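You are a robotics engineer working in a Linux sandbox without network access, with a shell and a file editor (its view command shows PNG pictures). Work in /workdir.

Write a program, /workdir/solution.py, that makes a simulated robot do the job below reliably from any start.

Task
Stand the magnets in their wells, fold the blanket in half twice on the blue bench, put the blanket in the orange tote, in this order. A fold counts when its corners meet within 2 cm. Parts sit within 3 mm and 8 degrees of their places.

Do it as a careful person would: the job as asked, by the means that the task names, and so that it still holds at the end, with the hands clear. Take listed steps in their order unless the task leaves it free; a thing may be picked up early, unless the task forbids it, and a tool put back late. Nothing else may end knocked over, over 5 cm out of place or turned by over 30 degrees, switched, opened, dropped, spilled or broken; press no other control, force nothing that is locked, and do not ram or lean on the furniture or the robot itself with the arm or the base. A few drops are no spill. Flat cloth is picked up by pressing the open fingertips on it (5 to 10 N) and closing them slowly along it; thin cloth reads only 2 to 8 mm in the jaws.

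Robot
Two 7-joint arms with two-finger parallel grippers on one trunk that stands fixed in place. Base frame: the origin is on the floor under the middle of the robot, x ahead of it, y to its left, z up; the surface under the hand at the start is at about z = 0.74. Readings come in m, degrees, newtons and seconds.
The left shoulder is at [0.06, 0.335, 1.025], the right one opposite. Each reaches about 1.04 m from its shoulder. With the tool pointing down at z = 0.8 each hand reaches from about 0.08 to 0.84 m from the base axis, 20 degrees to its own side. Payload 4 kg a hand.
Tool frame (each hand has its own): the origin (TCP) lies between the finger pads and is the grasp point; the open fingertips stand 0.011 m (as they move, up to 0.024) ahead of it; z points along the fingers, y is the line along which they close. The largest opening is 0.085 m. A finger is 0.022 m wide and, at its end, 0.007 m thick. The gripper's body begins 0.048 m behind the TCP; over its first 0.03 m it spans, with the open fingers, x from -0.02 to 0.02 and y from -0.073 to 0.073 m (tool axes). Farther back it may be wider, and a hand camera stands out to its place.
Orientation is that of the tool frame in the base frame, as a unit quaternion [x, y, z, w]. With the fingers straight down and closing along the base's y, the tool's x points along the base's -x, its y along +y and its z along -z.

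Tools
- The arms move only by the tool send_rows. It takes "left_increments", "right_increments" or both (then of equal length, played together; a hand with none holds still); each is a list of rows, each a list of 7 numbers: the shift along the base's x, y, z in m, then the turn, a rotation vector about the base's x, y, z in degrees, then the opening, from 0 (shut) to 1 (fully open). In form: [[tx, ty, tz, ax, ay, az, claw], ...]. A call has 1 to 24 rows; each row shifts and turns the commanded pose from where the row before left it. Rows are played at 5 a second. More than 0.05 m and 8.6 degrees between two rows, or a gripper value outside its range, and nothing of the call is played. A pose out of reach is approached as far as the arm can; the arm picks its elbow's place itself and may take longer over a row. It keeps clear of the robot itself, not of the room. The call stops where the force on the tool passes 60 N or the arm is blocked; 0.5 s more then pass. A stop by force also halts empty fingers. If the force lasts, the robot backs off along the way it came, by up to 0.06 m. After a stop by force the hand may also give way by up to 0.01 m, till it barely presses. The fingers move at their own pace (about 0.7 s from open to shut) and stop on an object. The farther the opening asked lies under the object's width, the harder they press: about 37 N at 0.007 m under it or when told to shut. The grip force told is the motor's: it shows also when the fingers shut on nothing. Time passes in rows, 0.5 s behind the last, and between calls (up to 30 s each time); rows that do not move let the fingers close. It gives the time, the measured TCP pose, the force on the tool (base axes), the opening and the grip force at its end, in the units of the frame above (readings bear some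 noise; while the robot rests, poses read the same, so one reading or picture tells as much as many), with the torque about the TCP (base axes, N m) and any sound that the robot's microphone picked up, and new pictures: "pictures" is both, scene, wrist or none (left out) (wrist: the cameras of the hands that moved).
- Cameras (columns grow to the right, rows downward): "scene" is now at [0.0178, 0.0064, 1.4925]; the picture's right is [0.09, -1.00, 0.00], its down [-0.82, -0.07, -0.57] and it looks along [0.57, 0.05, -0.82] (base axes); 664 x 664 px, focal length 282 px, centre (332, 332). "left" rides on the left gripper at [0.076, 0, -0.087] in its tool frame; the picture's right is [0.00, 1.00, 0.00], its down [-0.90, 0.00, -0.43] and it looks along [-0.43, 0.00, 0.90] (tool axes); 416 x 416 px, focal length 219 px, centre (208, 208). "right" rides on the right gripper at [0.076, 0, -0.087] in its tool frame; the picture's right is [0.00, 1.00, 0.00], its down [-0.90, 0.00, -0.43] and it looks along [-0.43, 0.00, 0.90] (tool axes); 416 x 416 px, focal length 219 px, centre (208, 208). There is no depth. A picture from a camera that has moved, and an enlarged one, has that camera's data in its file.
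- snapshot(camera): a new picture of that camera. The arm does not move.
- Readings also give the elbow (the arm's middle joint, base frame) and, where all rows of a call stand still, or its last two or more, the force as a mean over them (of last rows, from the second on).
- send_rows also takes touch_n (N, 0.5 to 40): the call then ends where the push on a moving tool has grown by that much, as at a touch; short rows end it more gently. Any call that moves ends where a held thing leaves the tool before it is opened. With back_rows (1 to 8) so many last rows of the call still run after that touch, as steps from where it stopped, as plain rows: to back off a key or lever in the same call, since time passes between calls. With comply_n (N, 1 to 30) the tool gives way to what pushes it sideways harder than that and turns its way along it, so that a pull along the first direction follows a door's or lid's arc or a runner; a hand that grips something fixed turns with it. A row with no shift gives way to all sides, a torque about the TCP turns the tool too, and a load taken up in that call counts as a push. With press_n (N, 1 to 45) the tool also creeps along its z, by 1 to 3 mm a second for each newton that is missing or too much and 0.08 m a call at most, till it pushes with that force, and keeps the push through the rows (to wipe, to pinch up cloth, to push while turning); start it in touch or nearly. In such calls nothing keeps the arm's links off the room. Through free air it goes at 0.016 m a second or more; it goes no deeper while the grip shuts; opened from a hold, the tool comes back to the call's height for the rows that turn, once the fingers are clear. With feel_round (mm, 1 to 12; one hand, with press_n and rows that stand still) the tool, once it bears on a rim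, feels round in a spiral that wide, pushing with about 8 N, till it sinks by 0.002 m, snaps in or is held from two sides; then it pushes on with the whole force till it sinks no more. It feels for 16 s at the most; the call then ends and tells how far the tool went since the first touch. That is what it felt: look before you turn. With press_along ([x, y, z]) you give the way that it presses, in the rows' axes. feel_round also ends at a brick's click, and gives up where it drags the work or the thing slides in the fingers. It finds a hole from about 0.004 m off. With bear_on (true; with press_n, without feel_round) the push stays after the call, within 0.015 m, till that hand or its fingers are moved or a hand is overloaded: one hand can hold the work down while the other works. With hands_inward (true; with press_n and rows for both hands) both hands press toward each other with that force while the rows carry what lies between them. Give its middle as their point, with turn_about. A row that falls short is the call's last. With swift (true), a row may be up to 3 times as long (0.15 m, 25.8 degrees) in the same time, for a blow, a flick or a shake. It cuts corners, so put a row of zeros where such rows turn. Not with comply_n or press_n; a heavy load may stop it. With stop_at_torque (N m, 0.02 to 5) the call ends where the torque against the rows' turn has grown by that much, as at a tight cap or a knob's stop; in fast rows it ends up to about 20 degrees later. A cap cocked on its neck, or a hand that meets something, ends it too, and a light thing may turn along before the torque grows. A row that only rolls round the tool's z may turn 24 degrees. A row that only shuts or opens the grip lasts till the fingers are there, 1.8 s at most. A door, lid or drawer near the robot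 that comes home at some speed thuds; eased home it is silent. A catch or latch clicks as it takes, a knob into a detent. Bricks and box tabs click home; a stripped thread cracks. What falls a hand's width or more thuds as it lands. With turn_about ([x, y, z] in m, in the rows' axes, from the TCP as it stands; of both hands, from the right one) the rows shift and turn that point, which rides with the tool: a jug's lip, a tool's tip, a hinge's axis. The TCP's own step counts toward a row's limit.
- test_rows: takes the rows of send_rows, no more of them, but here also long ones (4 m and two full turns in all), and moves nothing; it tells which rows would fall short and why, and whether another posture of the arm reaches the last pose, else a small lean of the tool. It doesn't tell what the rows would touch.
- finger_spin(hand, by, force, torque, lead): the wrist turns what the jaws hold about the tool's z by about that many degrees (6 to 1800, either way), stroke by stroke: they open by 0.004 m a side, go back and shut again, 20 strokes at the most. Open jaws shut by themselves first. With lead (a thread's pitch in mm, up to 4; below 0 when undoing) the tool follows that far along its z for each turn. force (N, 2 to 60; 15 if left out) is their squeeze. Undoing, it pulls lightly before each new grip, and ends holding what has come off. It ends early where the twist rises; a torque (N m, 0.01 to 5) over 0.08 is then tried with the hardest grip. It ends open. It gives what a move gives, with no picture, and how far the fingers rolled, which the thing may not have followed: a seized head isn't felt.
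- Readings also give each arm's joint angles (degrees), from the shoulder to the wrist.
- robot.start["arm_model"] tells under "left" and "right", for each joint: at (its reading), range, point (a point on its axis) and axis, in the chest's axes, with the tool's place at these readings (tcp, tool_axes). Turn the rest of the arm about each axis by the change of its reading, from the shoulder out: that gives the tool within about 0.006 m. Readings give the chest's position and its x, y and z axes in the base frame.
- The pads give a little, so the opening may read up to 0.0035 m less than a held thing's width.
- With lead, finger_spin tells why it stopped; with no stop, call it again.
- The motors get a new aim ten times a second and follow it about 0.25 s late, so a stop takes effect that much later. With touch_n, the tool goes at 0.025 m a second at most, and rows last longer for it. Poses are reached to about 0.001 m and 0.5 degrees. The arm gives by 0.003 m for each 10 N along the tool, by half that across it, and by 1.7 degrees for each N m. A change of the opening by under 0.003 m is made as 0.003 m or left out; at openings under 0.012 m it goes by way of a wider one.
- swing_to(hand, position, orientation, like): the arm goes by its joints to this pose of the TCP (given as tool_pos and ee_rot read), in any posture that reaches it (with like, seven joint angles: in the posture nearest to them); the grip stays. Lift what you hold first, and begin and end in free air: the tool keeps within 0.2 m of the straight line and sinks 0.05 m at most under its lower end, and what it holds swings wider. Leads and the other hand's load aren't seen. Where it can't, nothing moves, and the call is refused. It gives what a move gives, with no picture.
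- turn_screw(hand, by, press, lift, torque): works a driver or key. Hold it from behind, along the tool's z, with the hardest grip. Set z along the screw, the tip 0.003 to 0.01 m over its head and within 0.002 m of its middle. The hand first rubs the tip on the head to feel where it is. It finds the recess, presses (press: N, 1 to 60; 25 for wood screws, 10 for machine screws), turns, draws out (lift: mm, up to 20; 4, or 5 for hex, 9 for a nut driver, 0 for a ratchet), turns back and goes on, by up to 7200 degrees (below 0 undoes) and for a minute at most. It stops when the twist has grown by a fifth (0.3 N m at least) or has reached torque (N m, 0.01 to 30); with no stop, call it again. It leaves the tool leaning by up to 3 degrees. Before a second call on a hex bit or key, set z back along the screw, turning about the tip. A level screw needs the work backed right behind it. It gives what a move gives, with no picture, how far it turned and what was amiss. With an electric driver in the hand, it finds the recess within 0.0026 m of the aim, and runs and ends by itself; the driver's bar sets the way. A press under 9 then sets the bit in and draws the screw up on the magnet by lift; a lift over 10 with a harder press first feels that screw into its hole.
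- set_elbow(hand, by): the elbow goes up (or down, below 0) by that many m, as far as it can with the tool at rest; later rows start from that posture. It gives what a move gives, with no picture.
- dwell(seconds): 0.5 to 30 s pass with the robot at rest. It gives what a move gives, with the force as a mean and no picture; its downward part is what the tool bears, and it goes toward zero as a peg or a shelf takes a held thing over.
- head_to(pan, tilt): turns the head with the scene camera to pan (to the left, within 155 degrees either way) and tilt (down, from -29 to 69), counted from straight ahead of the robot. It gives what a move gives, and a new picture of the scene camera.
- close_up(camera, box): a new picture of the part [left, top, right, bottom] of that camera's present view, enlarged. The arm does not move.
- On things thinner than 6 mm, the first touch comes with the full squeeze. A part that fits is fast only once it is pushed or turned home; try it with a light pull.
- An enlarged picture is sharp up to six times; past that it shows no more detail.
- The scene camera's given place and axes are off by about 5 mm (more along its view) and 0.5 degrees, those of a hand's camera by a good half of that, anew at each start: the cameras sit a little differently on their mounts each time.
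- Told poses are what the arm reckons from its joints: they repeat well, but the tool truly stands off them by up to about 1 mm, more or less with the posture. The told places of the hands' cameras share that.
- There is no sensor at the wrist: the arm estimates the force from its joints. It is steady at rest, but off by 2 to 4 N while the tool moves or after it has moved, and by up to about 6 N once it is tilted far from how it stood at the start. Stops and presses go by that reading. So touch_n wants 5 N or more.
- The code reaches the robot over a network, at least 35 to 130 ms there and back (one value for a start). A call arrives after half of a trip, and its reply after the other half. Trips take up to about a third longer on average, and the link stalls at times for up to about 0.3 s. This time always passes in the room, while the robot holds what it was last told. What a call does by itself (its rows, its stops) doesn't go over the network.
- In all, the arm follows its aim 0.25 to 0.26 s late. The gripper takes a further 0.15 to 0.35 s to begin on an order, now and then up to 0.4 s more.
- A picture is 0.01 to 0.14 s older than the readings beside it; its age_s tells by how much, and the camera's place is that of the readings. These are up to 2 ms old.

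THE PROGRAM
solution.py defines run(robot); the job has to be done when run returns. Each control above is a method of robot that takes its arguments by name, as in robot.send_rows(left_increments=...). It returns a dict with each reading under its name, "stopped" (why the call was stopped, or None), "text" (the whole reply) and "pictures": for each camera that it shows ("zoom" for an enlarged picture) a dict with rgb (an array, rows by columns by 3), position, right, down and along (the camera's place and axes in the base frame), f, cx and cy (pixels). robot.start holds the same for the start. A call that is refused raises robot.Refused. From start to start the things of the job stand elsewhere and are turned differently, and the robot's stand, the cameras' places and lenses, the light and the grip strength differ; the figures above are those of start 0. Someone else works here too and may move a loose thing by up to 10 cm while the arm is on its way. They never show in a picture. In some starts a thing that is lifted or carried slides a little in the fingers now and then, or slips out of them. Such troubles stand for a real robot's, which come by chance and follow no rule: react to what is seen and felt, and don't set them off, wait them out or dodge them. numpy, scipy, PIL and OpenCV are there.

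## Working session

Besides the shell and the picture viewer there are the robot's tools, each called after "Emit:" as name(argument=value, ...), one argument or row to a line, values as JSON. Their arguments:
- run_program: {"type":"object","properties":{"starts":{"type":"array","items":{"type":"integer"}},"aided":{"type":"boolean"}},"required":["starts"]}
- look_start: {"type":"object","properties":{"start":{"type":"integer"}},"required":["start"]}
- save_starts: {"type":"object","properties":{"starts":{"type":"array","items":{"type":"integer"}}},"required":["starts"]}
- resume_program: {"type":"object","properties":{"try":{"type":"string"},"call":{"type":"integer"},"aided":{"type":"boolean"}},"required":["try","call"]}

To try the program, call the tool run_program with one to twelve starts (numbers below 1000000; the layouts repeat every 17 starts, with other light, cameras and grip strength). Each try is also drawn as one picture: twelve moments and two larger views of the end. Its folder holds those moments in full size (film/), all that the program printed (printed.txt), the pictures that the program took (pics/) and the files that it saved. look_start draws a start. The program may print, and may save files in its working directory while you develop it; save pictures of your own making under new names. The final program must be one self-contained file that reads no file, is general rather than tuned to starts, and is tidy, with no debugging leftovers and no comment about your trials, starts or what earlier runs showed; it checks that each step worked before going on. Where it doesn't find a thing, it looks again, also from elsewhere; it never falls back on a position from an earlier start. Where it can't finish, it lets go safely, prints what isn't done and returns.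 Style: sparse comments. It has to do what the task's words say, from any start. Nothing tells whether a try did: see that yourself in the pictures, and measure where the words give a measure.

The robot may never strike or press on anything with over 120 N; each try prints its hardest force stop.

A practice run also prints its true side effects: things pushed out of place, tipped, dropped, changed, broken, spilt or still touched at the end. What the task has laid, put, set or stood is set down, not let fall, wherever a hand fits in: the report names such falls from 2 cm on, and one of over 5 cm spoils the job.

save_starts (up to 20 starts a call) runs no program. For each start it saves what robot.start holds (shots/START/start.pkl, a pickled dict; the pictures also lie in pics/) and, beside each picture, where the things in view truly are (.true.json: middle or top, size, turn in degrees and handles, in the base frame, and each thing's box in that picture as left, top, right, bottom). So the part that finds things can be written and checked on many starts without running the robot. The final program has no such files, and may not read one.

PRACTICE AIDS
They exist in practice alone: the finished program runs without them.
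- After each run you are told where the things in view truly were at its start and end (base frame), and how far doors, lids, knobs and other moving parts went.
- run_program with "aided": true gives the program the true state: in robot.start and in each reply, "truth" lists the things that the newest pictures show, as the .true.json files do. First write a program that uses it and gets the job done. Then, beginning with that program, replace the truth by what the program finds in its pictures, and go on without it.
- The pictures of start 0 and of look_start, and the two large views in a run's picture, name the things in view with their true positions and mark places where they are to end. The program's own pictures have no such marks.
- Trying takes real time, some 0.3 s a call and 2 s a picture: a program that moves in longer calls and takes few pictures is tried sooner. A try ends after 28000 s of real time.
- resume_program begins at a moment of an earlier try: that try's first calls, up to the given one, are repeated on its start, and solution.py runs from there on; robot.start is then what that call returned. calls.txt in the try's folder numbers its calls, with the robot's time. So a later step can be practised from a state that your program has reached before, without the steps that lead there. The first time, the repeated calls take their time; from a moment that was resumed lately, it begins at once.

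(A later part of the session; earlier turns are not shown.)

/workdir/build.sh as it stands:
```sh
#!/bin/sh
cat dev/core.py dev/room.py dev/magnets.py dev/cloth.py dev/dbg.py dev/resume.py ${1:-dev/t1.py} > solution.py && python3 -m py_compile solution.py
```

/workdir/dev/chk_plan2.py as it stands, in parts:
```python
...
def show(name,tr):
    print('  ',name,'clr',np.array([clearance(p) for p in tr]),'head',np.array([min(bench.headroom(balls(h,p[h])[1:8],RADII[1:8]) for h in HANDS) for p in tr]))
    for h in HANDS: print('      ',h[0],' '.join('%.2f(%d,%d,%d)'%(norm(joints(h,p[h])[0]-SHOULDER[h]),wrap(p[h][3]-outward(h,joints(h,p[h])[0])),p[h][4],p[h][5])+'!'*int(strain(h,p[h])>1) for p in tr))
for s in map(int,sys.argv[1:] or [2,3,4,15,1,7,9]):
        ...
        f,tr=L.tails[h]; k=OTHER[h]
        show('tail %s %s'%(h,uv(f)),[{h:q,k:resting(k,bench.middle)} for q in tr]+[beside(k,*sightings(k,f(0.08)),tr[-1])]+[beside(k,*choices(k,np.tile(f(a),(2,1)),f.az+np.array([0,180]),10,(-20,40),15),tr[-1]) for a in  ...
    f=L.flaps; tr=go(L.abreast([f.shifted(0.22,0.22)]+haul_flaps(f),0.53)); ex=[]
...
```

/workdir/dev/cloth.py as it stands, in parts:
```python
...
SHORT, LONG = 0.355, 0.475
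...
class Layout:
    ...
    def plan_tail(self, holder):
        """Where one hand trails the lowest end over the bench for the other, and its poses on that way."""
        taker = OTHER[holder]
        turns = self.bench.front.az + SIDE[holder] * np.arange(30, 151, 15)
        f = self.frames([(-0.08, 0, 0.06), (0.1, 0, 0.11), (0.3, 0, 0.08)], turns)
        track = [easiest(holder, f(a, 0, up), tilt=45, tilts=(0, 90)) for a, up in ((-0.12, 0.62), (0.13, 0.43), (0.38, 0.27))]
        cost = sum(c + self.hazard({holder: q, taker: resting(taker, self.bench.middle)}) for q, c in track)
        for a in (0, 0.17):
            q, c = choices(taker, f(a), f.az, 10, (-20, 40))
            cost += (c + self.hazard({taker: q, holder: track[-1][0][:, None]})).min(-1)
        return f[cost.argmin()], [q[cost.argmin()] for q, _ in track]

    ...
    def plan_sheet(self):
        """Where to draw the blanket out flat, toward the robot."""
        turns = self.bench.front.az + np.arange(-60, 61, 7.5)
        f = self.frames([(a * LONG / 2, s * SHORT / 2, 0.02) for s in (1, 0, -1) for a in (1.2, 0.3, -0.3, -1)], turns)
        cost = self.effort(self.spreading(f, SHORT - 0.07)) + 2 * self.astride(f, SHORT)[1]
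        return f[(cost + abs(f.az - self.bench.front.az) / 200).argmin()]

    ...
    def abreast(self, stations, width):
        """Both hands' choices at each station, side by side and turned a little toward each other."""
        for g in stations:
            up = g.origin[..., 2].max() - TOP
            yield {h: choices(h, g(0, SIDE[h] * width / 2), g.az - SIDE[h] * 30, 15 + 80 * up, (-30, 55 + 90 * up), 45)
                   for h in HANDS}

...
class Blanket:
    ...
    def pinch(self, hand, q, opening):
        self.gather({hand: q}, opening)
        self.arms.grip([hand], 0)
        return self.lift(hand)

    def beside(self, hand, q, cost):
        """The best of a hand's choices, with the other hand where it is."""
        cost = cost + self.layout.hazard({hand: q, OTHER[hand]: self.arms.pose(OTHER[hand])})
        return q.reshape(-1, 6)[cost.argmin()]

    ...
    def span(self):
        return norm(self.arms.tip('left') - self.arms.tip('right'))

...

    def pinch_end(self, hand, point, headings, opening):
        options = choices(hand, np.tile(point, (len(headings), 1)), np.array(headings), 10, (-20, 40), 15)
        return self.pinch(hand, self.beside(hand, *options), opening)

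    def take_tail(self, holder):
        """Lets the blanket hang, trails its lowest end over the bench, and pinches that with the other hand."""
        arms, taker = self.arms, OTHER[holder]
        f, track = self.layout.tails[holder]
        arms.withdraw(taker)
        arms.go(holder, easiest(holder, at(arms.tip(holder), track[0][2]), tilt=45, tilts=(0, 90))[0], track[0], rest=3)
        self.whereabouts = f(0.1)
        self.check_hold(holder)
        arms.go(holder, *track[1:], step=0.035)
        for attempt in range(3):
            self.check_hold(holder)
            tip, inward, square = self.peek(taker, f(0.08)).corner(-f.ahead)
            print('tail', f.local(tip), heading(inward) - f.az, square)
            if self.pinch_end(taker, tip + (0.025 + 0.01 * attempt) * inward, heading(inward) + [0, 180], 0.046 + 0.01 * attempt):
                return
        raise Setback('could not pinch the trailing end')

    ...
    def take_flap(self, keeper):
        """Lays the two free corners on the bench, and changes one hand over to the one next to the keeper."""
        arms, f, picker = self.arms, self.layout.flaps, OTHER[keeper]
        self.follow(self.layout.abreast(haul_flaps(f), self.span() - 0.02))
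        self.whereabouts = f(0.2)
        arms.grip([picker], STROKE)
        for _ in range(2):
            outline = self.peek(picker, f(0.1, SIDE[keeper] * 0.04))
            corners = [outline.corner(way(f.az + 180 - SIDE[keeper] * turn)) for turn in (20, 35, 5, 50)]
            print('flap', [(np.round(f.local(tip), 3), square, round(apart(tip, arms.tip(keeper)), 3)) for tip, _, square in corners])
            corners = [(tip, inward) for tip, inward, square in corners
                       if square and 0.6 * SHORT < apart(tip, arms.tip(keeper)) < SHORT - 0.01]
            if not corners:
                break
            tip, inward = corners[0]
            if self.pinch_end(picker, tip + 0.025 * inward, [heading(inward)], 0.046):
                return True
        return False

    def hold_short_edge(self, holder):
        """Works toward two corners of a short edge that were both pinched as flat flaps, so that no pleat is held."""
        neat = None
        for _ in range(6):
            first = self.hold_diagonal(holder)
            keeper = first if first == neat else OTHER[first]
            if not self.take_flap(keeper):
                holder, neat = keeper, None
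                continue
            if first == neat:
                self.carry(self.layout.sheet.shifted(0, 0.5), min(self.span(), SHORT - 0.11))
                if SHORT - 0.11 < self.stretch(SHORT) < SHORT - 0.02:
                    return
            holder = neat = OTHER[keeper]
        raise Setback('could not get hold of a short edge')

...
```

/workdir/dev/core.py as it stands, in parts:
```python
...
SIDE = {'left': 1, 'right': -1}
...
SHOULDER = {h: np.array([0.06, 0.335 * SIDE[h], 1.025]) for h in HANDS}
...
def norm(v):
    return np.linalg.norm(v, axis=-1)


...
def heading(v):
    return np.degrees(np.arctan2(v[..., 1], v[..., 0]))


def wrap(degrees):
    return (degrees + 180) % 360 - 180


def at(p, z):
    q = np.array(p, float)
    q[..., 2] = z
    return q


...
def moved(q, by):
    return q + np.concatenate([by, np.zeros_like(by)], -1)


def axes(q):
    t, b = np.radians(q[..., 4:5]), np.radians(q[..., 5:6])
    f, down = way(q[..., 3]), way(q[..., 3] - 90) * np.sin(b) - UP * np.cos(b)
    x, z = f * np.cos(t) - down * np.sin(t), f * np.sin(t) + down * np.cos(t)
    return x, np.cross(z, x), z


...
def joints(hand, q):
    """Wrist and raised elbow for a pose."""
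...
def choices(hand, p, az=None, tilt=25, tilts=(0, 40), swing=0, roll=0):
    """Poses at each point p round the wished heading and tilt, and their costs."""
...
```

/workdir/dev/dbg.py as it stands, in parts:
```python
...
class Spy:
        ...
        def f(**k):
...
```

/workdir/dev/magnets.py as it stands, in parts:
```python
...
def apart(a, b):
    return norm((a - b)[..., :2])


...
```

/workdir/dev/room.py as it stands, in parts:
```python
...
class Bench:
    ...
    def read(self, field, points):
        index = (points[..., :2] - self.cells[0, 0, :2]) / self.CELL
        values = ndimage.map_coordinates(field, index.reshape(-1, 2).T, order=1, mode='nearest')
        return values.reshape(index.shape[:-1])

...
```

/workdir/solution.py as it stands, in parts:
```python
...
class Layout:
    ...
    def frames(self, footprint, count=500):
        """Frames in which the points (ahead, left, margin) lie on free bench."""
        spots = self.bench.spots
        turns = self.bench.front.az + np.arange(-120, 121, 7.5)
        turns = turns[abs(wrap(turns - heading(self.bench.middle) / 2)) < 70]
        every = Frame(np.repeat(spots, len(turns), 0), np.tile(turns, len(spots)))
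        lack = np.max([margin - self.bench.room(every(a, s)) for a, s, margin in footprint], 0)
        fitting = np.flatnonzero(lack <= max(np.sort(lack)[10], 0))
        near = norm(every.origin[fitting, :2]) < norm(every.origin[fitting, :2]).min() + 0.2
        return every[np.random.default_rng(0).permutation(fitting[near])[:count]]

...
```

```bash
cd /workdir && python3 - <<'E'
s=open('dev/cloth.py').read()
s=s.replace('''        turns = self.bench.front.az + np.arange(-60, 61, 7.5)
''','''        turns = self.bench.front.az + np.arange(-120, 121, 7.5)
        turns = turns[abs(wrap(turns - heading(self.bench.middle) / 2)) < 70]
''')
s=s.replace("[(-0.08, 0, 0.06), (0.1, 0, 0.11), (0.3, 0, 0.08)]","[(-0.12, 0, 0.09), (0.1, 0, 0.11), (0.3, 0, 0.08)]")
s=s.replace("g.az - SIDE[h] * 30, 15 + 80 * up, (-30, 55 + 90 * up), 45)","g.az - SIDE[h] * 30, 10, (-30, 55 + 90 * up), 45)")
s=s.replace('''    def pinch_end(self, hand, point, headings, opening):
        options = choices(hand, np.tile(point, (len(headings), 1)), np.array(headings), 10, (-20, 40), 15)
        return self.pinch(hand, self.beside(hand, *options), opening)
''','''    def pinch_end(self, hand, point, headings, opening):
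        """Pinches with the low edges of the fingertips astride a point."""
        q = self.beside(hand, *choices(hand, np.tile(point, (len(headings), 1)), np.array(headings), 10, (-20, 40), 30))
        return self.pinch(hand, moved(q, 0.011 * np.sign(q[4]) * at(axes(q)[0], 0)), opening)
''')
s=s.replace("tip + (0.025 + 0.01 * attempt) * inward, heading(inward) + [0, 180], 0.046 + 0.01 * attempt)","tip + (0.03 + 0.01 * attempt) * inward, heading(inward) + [0, 180], 0.044 + 0.01 * attempt)")
s=s.replace("tip + 0.025 * inward, [heading(inward)], 0.046)","tip + 0.03 * inward, [heading(inward)], 0.04)")
s=s.replace("min(self.span(), SHORT - 0.11))\n                if SHORT - 0.11 <","min(self.span(), SHORT - 0.12))\n                if SHORT - 0.12 <")
open('dev/cloth.py','w').write(s)
s=open('dev/chk_plan2.py').read()
s=s.replace("(-20,40),15)","(-20,40),30)").replace("'%.2f(%d,%d,%d)'%(norm(joints(h,p[h])[0]-SHOULDER[h]),","'%.2f/%.2f(%d,%d,%d)'%(norm(joints(h,p[h])[0]-SHOULDER[h]),apart(joints(h,p[h])[0],SHOULDER[h]),")
open('dev/chk_plan2.py','w').write(s)
E
python3 dev/chk_plan2.py 2 4 1 9
```

```text
===== 2 flaps (array([-0.21,  0.37]), 0.0) sheet (array([0.07, 0.33]), -7.5) 0.5s
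   tail left (array([-0.09,  0.33]), 90.0) clr [0.34 0.53 0.57 0.24 0.29 0.18] head [0.36 0.36 0.17 0.17 0.04 0.03]
       l 0.63/0.27(0,45,0) 0.45/0.23(0,45,0) 0.42/0.34(0,40,0) 0.42/0.34(0,40,0) 0.42/0.34(0,40,0) 0.42/0.34(0,40,0)
       r 0.49/0.36(0,25,0) 0.49/0.36(0,25,0) 0.49/0.36(0,25,0) 0.57/0.53(0,35,0) 0.63/0.63(28,25,0) 0.68/0.68(1,40,0)
   tail right (array([-0.  ,  0.28]), -30.0) clr [0.23 0.44 0.52 0.19 0.23 0.11] head [0.23 0.23 0.06 0.06 0.04 0.04]
       l 0.49/0.36(0,25,0) 0.49/0.36(0,25,0) 0.49/0.36(0,25,0) 0.51/0.45(0,25,0) 0.51/0.51(-19,10,0) 0.62/0.62(-16,20,0)
       r 0.63/0.45(0,70,0) 0.62/0.54(0,60,0) 0.66/0.65(0,65,0) 0.66/0.65(0,65,0) 0.66/0.65(0,65,0) 0.66/0.65(0,65,0)
   flaps clr [0.42 0.41 0.28 0.3  0.36 0.41 0.17 0.12 0.23 0.12] head [0.22 0.34 0.37 0.15 0.11 0.09 0.13 0.03 0.09 0.04]
       l 0.62/0.57(-59,15,0) 0.63/0.51(-63,15,0) 0.51/0.35(-78,10,0) 0.38/0.35(-78,10,0) 0.46/0.44(-67,10,0) 0.63/0.61(-39,15,0) 0.63/0.61(-39,15,0) 0.63/0.61(-39,15,0) 0.36/0.26(0,25,0) 0.44/0.44(14,5,0)
       r 0.62/0.57(-4,20,0) 0.63/0.51(-8,20,0) 0.56/0.42(-26,10,0) 0.44/0.42(-26,10,0) 0.51/0.49(-14,10,0) 0.64/0.63(0,20,0) 0.57/0.53(0,35,0) 0.67/0.67(-36,40,0) 0.64/0.63(0,20,0) 0.64/0.63(0,20,0)
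   spread clr [0.18 0.18 0.16 0.16] head [0.01 0.13 0.09 0.06]
       l 0.68/0.63(-13,80,0) 0.65/0.57(-15,50,0) 0.44/0.43(-54,10,0) 0.43/0.42(-54,10,0)
       r 0.70/0.67(-2,90,0) 0.64/0.59(-10,65,0) 0.59/0.59(-29,10,0) 0.59/0.58(-29,10,0)
===== 4 flaps (array([-0.21,  0.37]), 0.0) sheet (array([0.06, 0.38]), 82.5) 0.4s
   tail left (array([-0.08,  0.33]), 90.0) clr [0.1  0.34 0.48 0.22 0.26 0.12] head [0.22 0.22 0.16 0.16 0.04 0.04]
       l 0.64/0.51(0,80,0) 0.61/0.51(0,55,0) 0.62/0.58(0,45,0) 0.62/0.58(0,45,0) 0.62/0.58(0,45,0) 0.62/0.58(0,45,0)
       r 0.49/0.36(0,25,0) 0.49/0.36(0,25,0) 0.49/0.36(0,25,0) 0.39/0.30(0,25,0) 0.40/0.40(51,10,0) 0.52/0.52(36,10,0)
   tail right (array([-0.06,  0.47]), -60.0) clr [0.33 0.49 0.57 0.25 0.32 0.19] head [0.23 0.23 0.23 0.23 0.03 0.03]
       l 0.49/0.36(0,25,0) 0.49/0.36(0,25,0) 0.49/0.36(0,25,0) 0.60/0.57(0,35,0) 0.64/0.64(-36,35,0) 0.71/0.71(-25,40,0)!
       r 0.63/0.35(0,55,0) 0.48/0.29(0,45,0) 0.40/0.32(0,40,0) 0.40/0.32(0,40,0) 0.40/0.32(0,40,0) 0.40/0.32(0,40,0)
   flaps clr [0.4  0.4  0.42 0.36 0.39 0.4  0.18 0.08 0.23 0.15] head [0.23 0.35 0.24 0.14 0.01 0.1  0.1  0.04 0.1  0.04]
       l 0.65/0.64(-12,50,0) 0.63/0.57(-14,50,0) 0.64/0.52(-52,20,0) 0.58/0.56(-47,10,0) 0.63/0.62(-30,20,0) 0.69/0.69(-11,55,0) 0.69/0.69(-11,55,0) 0.69/0.69(-11,55,0) 0.63/0.58(0,25,0) 0.64/0.64(0,25,0)
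       r 0.44/0.36(21,10,0) 0.48/0.29(18,10,0) 0.38/0.08(-12,10,0) 0.33/0.31(-3,-30,0) 0.36/0.33(7,-15,0) 0.44/0.42(22,10,0) 0.38/0.28(0,25,0) 0.49/0.48(-62,10,0) 0.44/0.42(22,10,0) 0.44/0.42(22,10,0)
   spread clr [0.19 0.19 0.05 0.05] head [0.09 0.11 0.04 0.02]
       l 0.64/0.55(12,65,0) 0.64/0.55(3,50,0) 0.63/0.63(37,40,0) 0.64/0.63(38,40,0)
       r 0.67/0.61(32,75,0) 0.64/0.57(40,55,0) 0.59/0.58(99,30,0) 0.58/0.58(97,25,0)
===== 1 flaps (array([-0.21,  0.43]), 0.0) sheet (array([0.06, 0.33]), 0.0) 0.4s
   tail left (array([-0.  ,  0.27]), 30.0) clr [0.2  0.29 0.45 0.17 0.24 0.13] head [0.28 0.26 0.05 0.05 0.04 0.04]
       l 0.61/0.27(0,50,0) 0.55/0.39(0,45,0) 0.60/0.56(0,45,0) 0.60/0.56(0,45,0) 0.60/0.56(0,45,0) 0.60/0.56(0,45,0)
       r 0.49/0.36(0,25,0) 0.49/0.36(0,25,0) 0.49/0.36(0,25,0) 0.51/0.45(0,25,0) 0.51/0.51(-7,10,0) 0.62/0.62(-5,20,0)
   tail right (array([-0.  ,  0.31]), -30.0) clr [0.25 0.43 0.55 0.18 0.24 0.12] head [0.23 0.23 0.05 0.05 0.04 0.04]
       l 0.49/0.36(0,25,0) 0.49/0.36(0,25,0) 0.49/0.36(0,25,0) 0.49/0.42(0,25,0) 0.48/0.48(2,10,0) 0.62/0.62(2,15,0)
       r 0.63/0.31(0,50,0) 0.56/0.41(0,45,0) 0.61/0.57(0,45,0) 0.61/0.57(0,45,0) 0.61/0.57(0,45,0) 0.61/0.57(0,45,0)
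   flaps clr [0.41 0.41 0.33 0.35 0.39 0.4  0.17 0.1  0.19 0.12] head [0.13 0.25 0.24 0.02 0.01 0.   0.   0.   0.1  0.04]
       l 0.51/0.44(-46,10,0) 0.53/0.37(-49,10,0) 0.41/0.18(-73,10,0) 0.35/0.32(-25,-25,0) 0.35/0.31(-47,0,0) 0.57/0.55(-39,0,0) 0.57/0.55(-39,0,0) 0.57/0.55(-39,0,0) 0.41/0.31(0,15,0) 0.41/0.41(37,5,0)
       r 0.54/0.47(3,10,0) 0.56/0.41(0,10,0) 0.45/0.24(-27,10,0) 0.36/0.32(-20,-5,0) 0.38/0.35(-8,5,0) 0.55/0.53(7,10,0) 0.51/0.45(0,25,0) 0.64/0.64(-65,15,0) 0.55/0.53(7,10,0) 0.55/0.53(7,10,0)
   spread clr [0.18 0.18 0.15 0.13] head [0.03 0.13 0.09 0.06]
       l 0.65/0.55(-8,60,0) 0.63/0.51(-5,35,0) 0.36/0.35(-7,0,0) 0.38/0.37(-6,-5,0)
       r 0.65/0.56(-3,65,0) 0.63/0.52(13,40,0) 0.36/0.35(-10,10,0) 0.38/0.37(-9,5,0)
===== 9 flaps (array([-0.21,  0.37]), 0.0) sheet (array([0.06, 0.49]), 0.0) 0.4s
   tail left (array([-0.  ,  0.48]), 30.0) clr [0.23 0.38 0.52 0.18 0.24 0.11] head [0.25 0.25 0.05 0.05 0.04 0.04]
       l 0.61/0.27(0,50,0) 0.53/0.37(0,45,0) 0.57/0.52(0,45,0) 0.57/0.52(0,45,0) 0.57/0.52(0,45,0) 0.57/0.52(0,45,0)
       r 0.49/0.36(0,25,0) 0.49/0.36(0,25,0) 0.49/0.36(0,25,0) 0.46/0.39(0,25,0) 0.45/0.44(-6,10,0) 0.61/0.61(-4,10,0)
   tail right (array([-0.  ,  0.54]), -30.0) clr [0.18 0.27 0.42 0.18 0.24 0.11] head [0.23 0.23 0.05 0.05 0.04 0.04]
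       l 0.49/0.36(0,25,0) 0.49/0.36(0,25,0) 0.49/0.36(0,25,0) 0.47/0.40(0,25,0) 0.46/0.46(8,10,0) 0.63/0.62(6,10,0)
       r 0.63/0.28(0,45,0) 0.52/0.36(0,45,0) 0.56/0.52(0,45,0) 0.56/0.52(0,45,0) 0.56/0.52(0,45,0) 0.56/0.52(0,45,0)
   flaps clr [0.41 0.41 0.28 0.35 0.36 0.41 0.18 0.12 0.19 0.12] head [0.23 0.35 0.37 0.11 0.13 0.1  0.13 0.04 0.1  0.04]
       l 0.49/0.41(-3,10,0) 0.52/0.35(1,10,0) 0.42/0.20(36,10,0) 0.36/0.33(21,-15,0) 0.36/0.33(10,0,0) 0.50/0.48(-7,10,0) 0.50/0.48(-7,10,0) 0.50/0.48(-7,10,0) 0.47/0.40(0,25,0) 0.61/0.61(66,10,0)
       r 0.47/0.38(45,10,0) 0.50/0.32(49,10,0) 0.40/0.13(82,10,0) 0.33/0.31(7,-30,0) 0.35/0.33(35,-15,0) 0.47/0.45(43,10,0) 0.39/0.28(0,15,0) 0.39/0.38(-44,5,0) 0.47/0.45(43,10,0) 0.47/0.45(43,10,0)
   spread clr [0.17 0.19 0.12 0.12] head [0.03 0.11 0.09 0.06]
       l 0.65/0.53(1,55,0) 0.64/0.51(-14,30,0) 0.36/0.35(9,0,0) 0.35/0.34(9,0,0)
       r 0.64/0.52(3,55,0) 0.63/0.50(19,30,0) 0.36/0.35(-2,-5,0) 0.35/0.34(-2,-5,0)
```

```bash
cd /workdir && wc -l dev/*.py && cat dev/core.py
```

```text
    47 dev/base0.py
   105 dev/base1.py
    23 dev/bench_truth.py
    20 dev/chk_plan.py
    21 dev/chk_plan2.py
   526 dev/cloth.py
   423 dev/cloth_old.py
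   580 dev/cloth_v2.py
   594 dev/cloth_v3.py
   573 dev/cloth_v4.py
   550 dev/cloth_v5.py
   544 dev/cloth_v6.py
   569 dev/cloth_v7.py
   586 dev/cloth_v8.py
   474 dev/core.py
   323 dev/core_v2.py
   451 dev/core_v3.py
    38 dev/dbg.py
    30 dev/e1.py
    26 dev/e2.py
    56 dev/e3.py
    39 dev/e4.py
    36 dev/e5.py
    44 dev/e6.py
   234 dev/magnets.py
    13 dev/mont.py
    22 dev/off.py
    20 dev/resume.py
   141 dev/room.py
    16 dev/t1.py
    38 dev/t10.py
    43 dev/t11.py
    15 dev/t12.py
    12 dev/t13.py
    45 dev/t14.py
    37 dev/t15.py
    39 dev/t16.py
    32 dev/t17.py
    26 dev/t18.py
    43 dev/t19.py
    18 dev/t2.py
    13 dev/t20.py
    54 dev/t21.py
    61 dev/t22.py
    58 dev/t23.py
    55 dev/t24.py
    57 dev/t25.py
    43 dev/t26.py
    56 dev/t27.py
    27 dev/t28.py
    14 dev/t3.py
    46 dev/t4.py
    25 dev/t5.py
    41 dev/t6.py
    57 dev/t7.py
    27 dev/t8.py
    26 dev/t9.py
  8132 total
"""Stand the magnets in their wells, fold the blanket twice, and lay it in the tote."""
import collections
import itertools
import math

import cv2
import numpy as np
from scipy import ndimage, optimize
from scipy.spatial.transform import Rotation

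HANDS = ('left', 'right')
SIDE = {'left': 1, 'right': -1}
OTHER = {'left': 'right', 'right': 'left'}
UP = np.array([0.0, 0.0, 1.0])

SHOULDER = {h: np.array([0.06, 0.335 * SIDE[h], 1.025]) for h in HANDS}
UPPER_ARM, FOREARM, WRIST_TO_TIP = 0.421, 0.314, 0.333
TIP = 0.024
STROKE = 0.085
TOP = 0.74
BENCH_TINT = np.array([0.75, 0.91, 1.0])


class Setback(Exception):
    """A step did not work out."""


# ---------------------------------------------------------------- geometry
# A pose is [x, y, z, heading, tilt, bank]: the place of the shut fingertips, the way the hand's
# camera faces, and how far the fingers point from straight down to that way and to its right.

def norm(v):
    return np.linalg.norm(v, axis=-1)


def unit(v):
    return v / norm(v)[..., None]


def way(degrees):
    a = np.radians(degrees)
    return np.stack([np.cos(a), np.sin(a), np.zeros_like(a)], -1)


def heading(v):
    return np.degrees(np.arctan2(v[..., 1], v[..., 0]))


def wrap(degrees):
    return (degrees + 180) % 360 - 180


def at(p, z):
    q = np.array(p, float)
    q[..., 2] = z
    return q


class Frame:
    """A place and a way on the bench top; several at once if they are arrays."""

    def __init__(self, origin, az):
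        self.origin, self.az = origin, np.asarray(az, float)
        self.ahead, self.left = way(az), way(az + 90)

    def __call__(self, ahead, left=0.0, up=0.0):
        return self.origin + ahead * self.ahead + left * self.left + up * UP

    def __getitem__(self, index):
        return Frame(self.origin[index], self.az[index])

    def shifted(self, ahead, up=0.0):
        return Frame(self(ahead, 0, up), self.az)

    def local(self, points):
        d = points[..., :3] - self.origin
        return d @ self.ahead, d @ self.left


def grid(centre, radius, cell):
    ticks = np.arange(-radius, radius, cell)
    return centre + np.stack([*np.meshgrid(ticks, ticks, indexing='ij'), np.zeros((len(ticks),) * 2)], -1)


def pose(p, az, tilt, bank=0):
    p = np.asarray(p, float)
    return np.stack(np.broadcast_arrays(p[..., 0], p[..., 1], p[..., 2], az, tilt, bank), -1)


def moved(q, by):
    return q + np.concatenate([by, np.zeros_like(by)], -1)


def axes(q):
    t, b = np.radians(q[..., 4:5]), np.radians(q[..., 5:6])
    f, down = way(q[..., 3]), way(q[..., 3] - 90) * np.sin(b) - UP * np.cos(b)
    x, z = f * np.cos(t) - down * np.sin(t), f * np.sin(t) + down * np.cos(t)
    return x, np.cross(z, x), z


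def rotation(q):
    return Rotation.from_matrix(np.stack(axes(q), -1))


def outward(hand, p):
    return heading(p[..., :3] - SHOULDER[hand])


def joints(hand, q):
    """Wrist and raised elbow for a pose."""
    wrist = q[..., :3] - WRIST_TO_TIP * axes(q)[2]
    span = norm(wrist - SHOULDER[hand])[..., None]
    along = (wrist - SHOULDER[hand]) / span
    foot = np.clip((UPPER_ARM ** 2 - FOREARM ** 2 + span ** 2) / (2 * span), 0, UPPER_ARM)
    lift = unit(UP - along[..., 2:] * along)
    return wrist, SHOULDER[hand] + foot * along + np.sqrt(UPPER_ARM ** 2 - foot ** 2) * lift


def posture(hand, q):
    """Rough joint angles for a pose, with the elbow up."""
    wrist, elbow = joints(hand, q)
    az = outward(hand, wrist)
    upper, fore, tool = (math.degrees(math.atan2(v @ way(az), v[2])) % 360
                         for v in (elbow - SHOULDER[hand], wrist - elbow, axes(q)[2]))
    roll = SIDE[hand] * (az - heading(axes(q)[1]) - 90)
    return [float(wrap(a)) for a in (-SIDE[hand] * az, upper, 0, fore - upper, 0, max(wrap(tool - fore), 10), roll)]


def strain(hand, q):
    """0 where the arm is at ease, 1 near the end of a joint's range."""
    wrist, elbow = joints(hand, q)
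    span = norm(wrist - SHOULDER[hand])
    bend = np.degrees(np.arccos(np.clip((unit(wrist - elbow) * axes(q)[2]).sum(-1), -1, 1)))
    turn = np.abs(wrap(q[..., 3] - outward(hand, wrist)))
    parts = [(span - 0.63) / 0.09, (span - 0.7) / 0.01, (0.36 - span) / 0.09, (0.3 - span) / 0.02,
             (bend - 85) / 27, (turn - 100) / 50]
    return sum(np.maximum(p, 0) ** 2 for p in parts)


def straightness(hand, q):
    """Grows as the wrist nears its straight posture, where it may flip over."""
    wrist, elbow = joints(hand, q)
    out = way(outward(hand, wrist))
    fore, tool = (np.degrees(np.arctan2((v * out).sum(-1), -v[..., 2])) for v in (wrist - elbow, axes(q)[2]))
    return (np.maximum(20 - (fore - tool), 0) / 50) ** 2


def choices(hand, p, az=None, tilt=25, tilts=(0, 40), swing=0, roll=0):
    """Poses at each point p round the wished heading and tilt, and their costs."""
    p = np.asarray(p, float)
    az = outward(hand, p) if az is None else np.broadcast_to(az, p.shape[:-1])
    grid = np.meshgrid(np.arange(-swing, swing + 1, 15), np.arange(tilts[0], tilts[1] + 1, 10 if roll else 5),
                       np.arange(-roll, roll + 1, 15))
    turns, leans, rolls = (a.ravel() for a in grid)
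    q = pose(p[..., None, :], az[..., None] + turns, leans, rolls)
    return q, strain(hand, q) + straightness(hand, q) + (turns / 150) ** 2 + ((leans - tilt) / 80) ** 2 + (rolls / 45) ** 2


def pick(poses, index):
    return np.take_along_axis(poses, index[..., None, None], -2)[..., 0, :]


def easiest(hand, p, *wishes, **freedom):
    """The least strained of the choices, and its cost."""
    q, cost = choices(hand, p, *wishes, **freedom)
    return pick(q, cost.argmin(-1)), cost.min(-1)


def resting(hand, focus):
    """A pose out of the way of work at a point."""
    p = SHOULDER[hand] + 0.5 * way(outward(hand, focus) + SIDE[hand] * 40)
    return pose(at(p, 1.06), outward(hand, p), 25)


def sightings(hand, point, distance=0.38):
    """Poses from which the hand's camera sees a point, and their costs."""
    turns, leans, rolls = (a.ravel() for a in np.meshgrid(np.arange(-45, 46, 15), np.arange(5, 56, 10), (-20, 0, 20)))
    q = pose(point, outward(hand, point) + turns, leans, rolls)
    x, _, z = axes(q)
    q = moved(q, (0.111 - 0.9 * distance) * z + (0.43 * distance - 0.116) * x)
    return q, strain(hand, q) + straightness(hand, q) + (turns / 150) ** 2 + ((leans - 25) / 60) ** 2 + (rolls / 60) ** 2


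HAND_BALLS = np.array([  # tool x, tool y, distance behind the tips, radius
    [0, 0, 0.02, 0.022], [0, 0.04, 0.075, 0.03], [0, -0.04, 0.075, 0.03], [0, 0, 0.13, 0.045],
    [0.076, 0, 0.125, 0.03], [0.06, 0, 0.175, 0.045], [0, 0, 0.2, 0.045], [0, 0, 0.27, 0.045], [0, 0, 0.333, 0.055]])
RADII = np.r_[HAND_BALLS[:, 3], np.full(7, 0.055)]


def balls(hand, q):
    x, y, z = (a[..., None, :] for a in axes(q))
    wrist, elbow = (a[..., None, :] for a in joints(hand, q))
    s = np.array([0.25, 0.5, 0.75, 1.0])[:, None]
    b = HAND_BALLS
    return np.concatenate([q[..., None, :3] + b[:, :1] * x + b[:, 1:2] * y - b[:, 2:3] * z,
                           wrist + s * (elbow - wrist), elbow + s[:3] * (SHOULDER[hand] - elbow)], -2)


def clearance(poses):
    """Free space between the two arms."""
    a, b = (balls(h, poses[h]) for h in HANDS)
    squares = (a * a).sum(-1)[..., :, None] + (b * b).sum(-1)[..., None, :] - 2 * a @ b.swapaxes(-1, -2)
    return (np.sqrt(abs(squares)) - (RADII[:, None] + RADII)).min((-1, -2))


# ---------------------------------------------------------------- pictures

Patch = collections.namedtuple('Patch', 'middle radius roundness points')


def rings(mask):
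    """The outlines of a mask's patches as (column, row), largest first."""
    found = cv2.findContours(mask.astype(np.uint8), cv2.RETR_EXTERNAL, cv2.CHAIN_APPROX_NONE)[0]
    return [ring[:, 0] for ring in sorted(found, key=cv2.contourArea, reverse=True)]


def filled(ring, like):
    return cv2.fillPoly(np.zeros(like.shape, np.uint8), [ring], 1) > 0


class View:
    def __init__(self, picture, gain=1.0, shift=(0, 0, 0)):
        self.rgb = np.asarray(picture['rgb'])
        self.axes = np.array([picture['right'], picture['down'], picture['along']], float)
        self.place = np.asarray(picture['position'], float) + shift @ self.axes
        self.f = picture['f']
        self.centre = np.array([picture['cx'], picture['cy']]) - 0.5
        soft = cv2.GaussianBlur(self.rgb.astype(np.float32), (0, 0), 0.8) * gain + 2
        self.r, self.g, self.b = np.moveaxis(soft, -1, 0)

    def pixel(self, points):
        d = (points - self.place) @ self.axes.T
        return self.centre + self.f * d[..., :2] / np.maximum(d[..., 2:], 1e-3)

    def shows(self, points, border=6):
        px = self.pixel(points)
        return ((px > border) & (px < self.rgb.shape[0] - border)).all(-1)

    def ray(self, pixels):
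        d = (np.asarray(pixels, float) - self.centre) / self.f
        return d @ self.axes[:2] + self.axes[2]

    def ground(self, pixels, z=TOP):
        ray = self.ray(pixels)
        return self.place + ray * (z - self.place[2]) / np.minimum(ray[..., 2:], -0.05)

    def sample(self, image, points, outside=0.0):
        px = self.pixel(points)
        return ndimage.map_coordinates(image.astype(np.float32), [px[..., 1], px[..., 0]], order=1, cval=outside)

    def yellow(self):
        return (self.b < 0.8 * self.g) & (self.g > 0.68 * self.r) & (self.g < 0.99 * self.r) & (self.r > 35)

    def orange(self):
        return (self.g < 0.68 * self.r) & (self.b < 0.9 * self.g) & (self.r > 60)

    def pale_blue(self):
        tinted = (self.r < 0.84 * self.b) & (self.g > 0.83 * self.b) & (self.g < 0.99 * self.b) & (self.g > 65)
        return tinted & (self.g > 0.68 * np.median(self.g[tinted])) if tinted.any() else tinted

    def deep_blue(self):
        return (self.r < 0.6 * self.b) & (self.g < 0.78 * self.b) & (self.b > 45)

    def patches(self, mask, z):
        """The patches of a mask, laid onto a level."""
        labels, _ = ndimage.label(mask)
        for pixels in ndimage.value_indices(labels, ignore_value=0).values():
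            points = self.ground(np.stack(pixels[::-1], -1), z)
            areas = ((points - self.place) @ self.axes[2]) ** 3 / (self.f ** 2 * (self.place[2] - z))
            middle = np.average(points, 0, areas)
            radius = math.sqrt(abs(areas.sum()) / math.pi)
            yield Patch(middle, radius, radius / max(norm(points - middle).max(), radius), points)

    def white_balance(self):
        """Gains that give the bench, the bluest wide surface, its true tint."""
        lit = np.stack([self.r, self.g, self.b], -1)[(self.g > 60) & (self.b < 250)]
        tint = lit[:, 0] / lit[:, 2]
        gain = BENCH_TINT / np.median(lit[tint < 1.08 * np.percentile(tint, 4)], 0)
        return gain / gain[1]

    def mount_error(self, tcp, turn, gap):
        """How far the camera sits off its told place, from the open fingers' outline; None if that is not clear."""
        pads = tcp + turn.apply([[x, s * gap / 2, z] for s in (-1, 1)
                                 for x, z in ((0.011, 0.011), (-0.011, 0.011), (-0.011, -0.02))])
        px = self.pixel(pads).reshape(2, 3, 2)
        rows = np.arange(int(px[0, 0, 1]) + 14, int(px[0, 1, 1]) + 26)
        edges = []
        for (column, _), s in zip(px[:, 1], (-1, 1)):
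            columns = int(column) + s * np.arange(-14, 28)
            strip = self.rgb[rows[:, None], columns].sum(-1).astype(float)
            level = (strip[:, :4].mean(1) + np.percentile(strip, 15, axis=1)) / 2
            first = np.maximum((strip < level[:, None]).argmax(1), 1)
            light, dark = (strip[np.arange(len(rows)), first + k] for k in (-1, 0))
            edges.append(columns[first] - s * (level - dark) / np.maximum(light - dark, 1))

        def misfit(shift):
            outline = self.pixel(pads - shift @ self.axes).reshape(2, 3, 2)
            return np.concatenate([np.interp(rows, p[:, 1], p[:, 0]) - e for p, e in zip(outline, edges)])

        fit = optimize.least_squares(misfit, np.zeros(3), x_scale=0.001, loss='cauchy', f_scale=0.5)
        return fit.x if np.percentile(abs(fit.fun), 90) < 0.8 else None


# ---------------------------------------------------------------- motion

class Arms:
    def __init__(self, robot):
        self.robot = robot
        self.now = robot.start
        self.claw = {h: 1.0 for h in HANDS}
        self.gain, self.shift = {}, {}
        scene = View(robot.start['pictures']['scene'])
        self.focus = scene.ground(scene.centre)

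    def call(self, name, **arguments):
        try:
            reply = getattr(self.robot, name)(**arguments)
        except self.robot.Refused as refusal:
            raise Setback(f'{name} was refused: {refusal}') from refusal
        if 'left_tool_pos' in reply:
            self.now = reply
        return reply

    def look(self, camera, reply=None):
        """A camera's view, from a reply if it holds one; the camera is calibrated as soon as a view allows it."""
        if not reply or camera not in reply['pictures']:
            reply = self.call('snapshot', camera=camera)
        picture = reply['pictures'][camera]
        if camera not in self.gain:
            self.gain[camera] = View(picture).white_balance()
        if camera in HANDS and camera not in self.shift and reply is self.now and self.gap(camera) > STROKE - 0.0005:
            shift = View(picture).mount_error(self.now[camera + '_tool_pos'], self.turned(camera), self.gap(camera))
            print('shift', camera, shift, self.gain[camera])
            if shift is not None:
                self.shift[camera] = shift
        return View(picture, self.gain[camera], self.shift.get(camera, (0, 0, 0)))

    def gap(self, hand):
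        return self.now[hand + '_finger_gap']

    def holds(self, hand):
        return self.claw[hand] == 0 and self.gap(hand) > 0.001

    def turned(self, hand):
        return Rotation.from_quat(self.now[hand + '_ee_rot'])

    def tip(self, hand):
        return np.array(self.now[hand + '_tool_pos']) + self.turned(hand).apply([0, 0, TIP])

    def pose(self, hand):
        x, y, z = self.turned(hand).as_matrix().T
        az = heading(y) + 90
        tilt = math.degrees(math.atan2(z @ way(az), x @ way(az)))
        return pose(self.tip(hand), wrap(az), tilt, math.degrees(math.asin(y[2])))

    def play(self, rows, pictures='none', **options):
        count = len(next(iter(rows.values())))
        for i in range(0, count, 24):
            part = {h + '_increments': np.asarray(r[i:i + 24], float).tolist() for h, r in rows.items()}
            reply = self.call('send_rows', pictures=pictures if i + 24 >= count else 'none', **part, **options)
            if reply['stopped']:
                break
        return reply

    def route(self, ways, step=0.045, ease=False):
        """Poses of both hands, row by row, along the given waypoints."""
        knots = {}
        for h, points in ways.items():
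            k = np.array([self.pose(h), *points])
            out = outward(h, k)
            k[:, 3] = out + wrap(k[:, 3] - out)
            knots[h] = k
        legs = [np.diff(k, axis=0) for k in knots.values()]
        length = np.max([np.maximum(norm(d[:, :3]) / step, norm(d[:, 3:]) / 7.5) for d in legs], 0)
        marks = np.r_[0, np.cumsum(length + 1e-6)]
        pace = np.ones(math.ceil(marks[-1]))
        if ease and len(pace) > 1:
            pace = np.r_[0.25, 0.6, pace[1:], 0.6, 0.25]
        times = np.r_[0, np.cumsum(pace)] / pace.sum() * marks[-1]
        return {h: np.stack([np.interp(times, marks, k[:, i]) for i in range(6)], 1) for h, k in knots.items()}

    def room(self, track):
        """Free space between the arms at each row of a route."""
        return clearance({h: track.get(h, self.pose(h)) for h in HANDS})

    def glide(self, ways, step=0.045, rest=0, ease=True, pictures='none', **options):
        """Moves the hands together through their waypoints, and checks that they got there."""
        track = self.route(ways, step, ease)
        room = self.room(track)
        if room[1:].min() < min(0.0, room[0] - 0.003):
            raise Setback('the arms would meet')
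        rows = {}
        for h, q in track.items():
            turn = Rotation.concatenate([self.turned(h), rotation(q[1:])])
            place = q[:, :3] - turn.apply([0, 0, TIP])
            steps = np.c_[np.diff(place, axis=0), (turn[1:] * turn[:-1].inv()).as_rotvec(degrees=True)]
            steps[:, 3:] /= np.maximum(norm(steps[:, 3:]) / 8.5, 1)[:, None]
            steps = np.r_[steps, np.zeros((rest, 6))]
            rows[h] = np.c_[steps, np.full(len(steps), self.claw[h])]
        reply = self.play(rows, pictures, **options)
        if not options and any(norm(self.tip(h) - q[-1, :3]) > 0.02 for h, q in track.items()):
            raise Setback('a hand did not get to its place')
        return reply

    def go(self, hand, *points, **options):
        return self.glide({hand: points}, **options)

    def view_from(self, hand, *points, rest=0):
        return self.look(hand, self.go(hand, *points, rest=rest, pictures='wrist'))

    def swing(self, hand, q):
        """Goes by the joints, to a posture with the elbow up and the wrist mid-range."""
        turn = rotation(q)
        self.call('swing_to', hand=hand, position=(q[:3] - turn.apply([0, 0, TIP])).tolist(),
                  orientation=turn.as_quat().tolist(), like=posture(hand, q))
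        if norm(self.tip(hand) - q[:3]) > 0.02:
            raise Setback('a hand did not get to its place')

    def at_ease(self, hand):
        angles = self.now[hand + '_joint angles']
        sag = norm(self.now[hand + '_elbow'] - joints(hand, self.pose(hand))[1])
        return sag < 0.12 and angles[5] > 0 and max(abs(angles[2]), abs(angles[4])) < 80

    def grip(self, hands, opening):
        for h in hands:
            self.claw[h] = min(opening / STROKE, 1.0)
        self.play({h: [[0] * 6 + [self.claw[h]]] for h in hands})

    def rest_pose(self, hand):
        return resting(hand, self.focus)

    def rise(self, *hands, z=0.88):
        low = {h: [moved(self.pose(h), (z - self.tip(h)[2]) * UP)] for h in hands if self.tip(h)[2] < z - 0.01}
        if low:
            self.glide(low)

    def withdraw(self, hand):
        """One hand opens and goes to its rest."""
        if self.claw[hand] < 1:
            self.grip([hand], STROKE)
        self.rise(hand, z=0.92)
        if not self.at_ease(hand):
            self.swing(hand, self.rest_pose(hand))
        elif norm(self.tip(hand) - self.rest_pose(hand)[:3]) > 0.01:
            self.go(hand, self.rest_pose(hand))

    def reach(self, goals, pictures='none'):
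        """Takes the open hands to their poses or else their rests; by way of these if they are in each other's way."""
        for h in HANDS:
            self.claw[h] = 1.0
        goals = {h: goals.get(h, self.rest_pose(h)) for h in HANDS}
        cramped = [h for h in HANDS if not self.at_ease(h)]
        direct = self.room(self.route({h: [goals[h]] for h in HANDS}))
        if cramped or direct.min() < min(0.04, direct[0] - 0.005, direct[-1] - 0.005):
            self.rise(*HANDS)
            for h in sorted(HANDS, key=lambda h: -self.room(self.route({h: [self.rest_pose(h)]})).min()):
                (self.swing if h in cramped else self.go)(h, self.rest_pose(h))
        moving = [h for h in HANDS if norm(self.tip(h) - goals[h][:3]) > 0.005 or self.gap(h) < STROKE - 0.003
                  or (self.turned(h).inv() * rotation(goals[h])).magnitude() > 0.03]
        return self.glide({h: [goals[h]] for h in moving or HANDS}, pictures=pictures)

    def view_at(self, hand, q):
        return self.look(hand, self.reach({hand: q}, 'wrist'))


def eye(hand, centre, height):
    """A pose from which the hand's camera looks down on a point."""
    return easiest(hand, at(centre, TOP + height) - 0.03 * way(outward(hand, centre)), tilts=(0, 70))[0]


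def nearer(point):
    """The hand that gets to a point more easily."""
    return min(HANDS, key=lambda h: easiest(h, point, tilts=(0, 40 + 100 * (point[2] - TOP)))[1]
               + 0.2 * norm(point - SHOULDER[h]))
```

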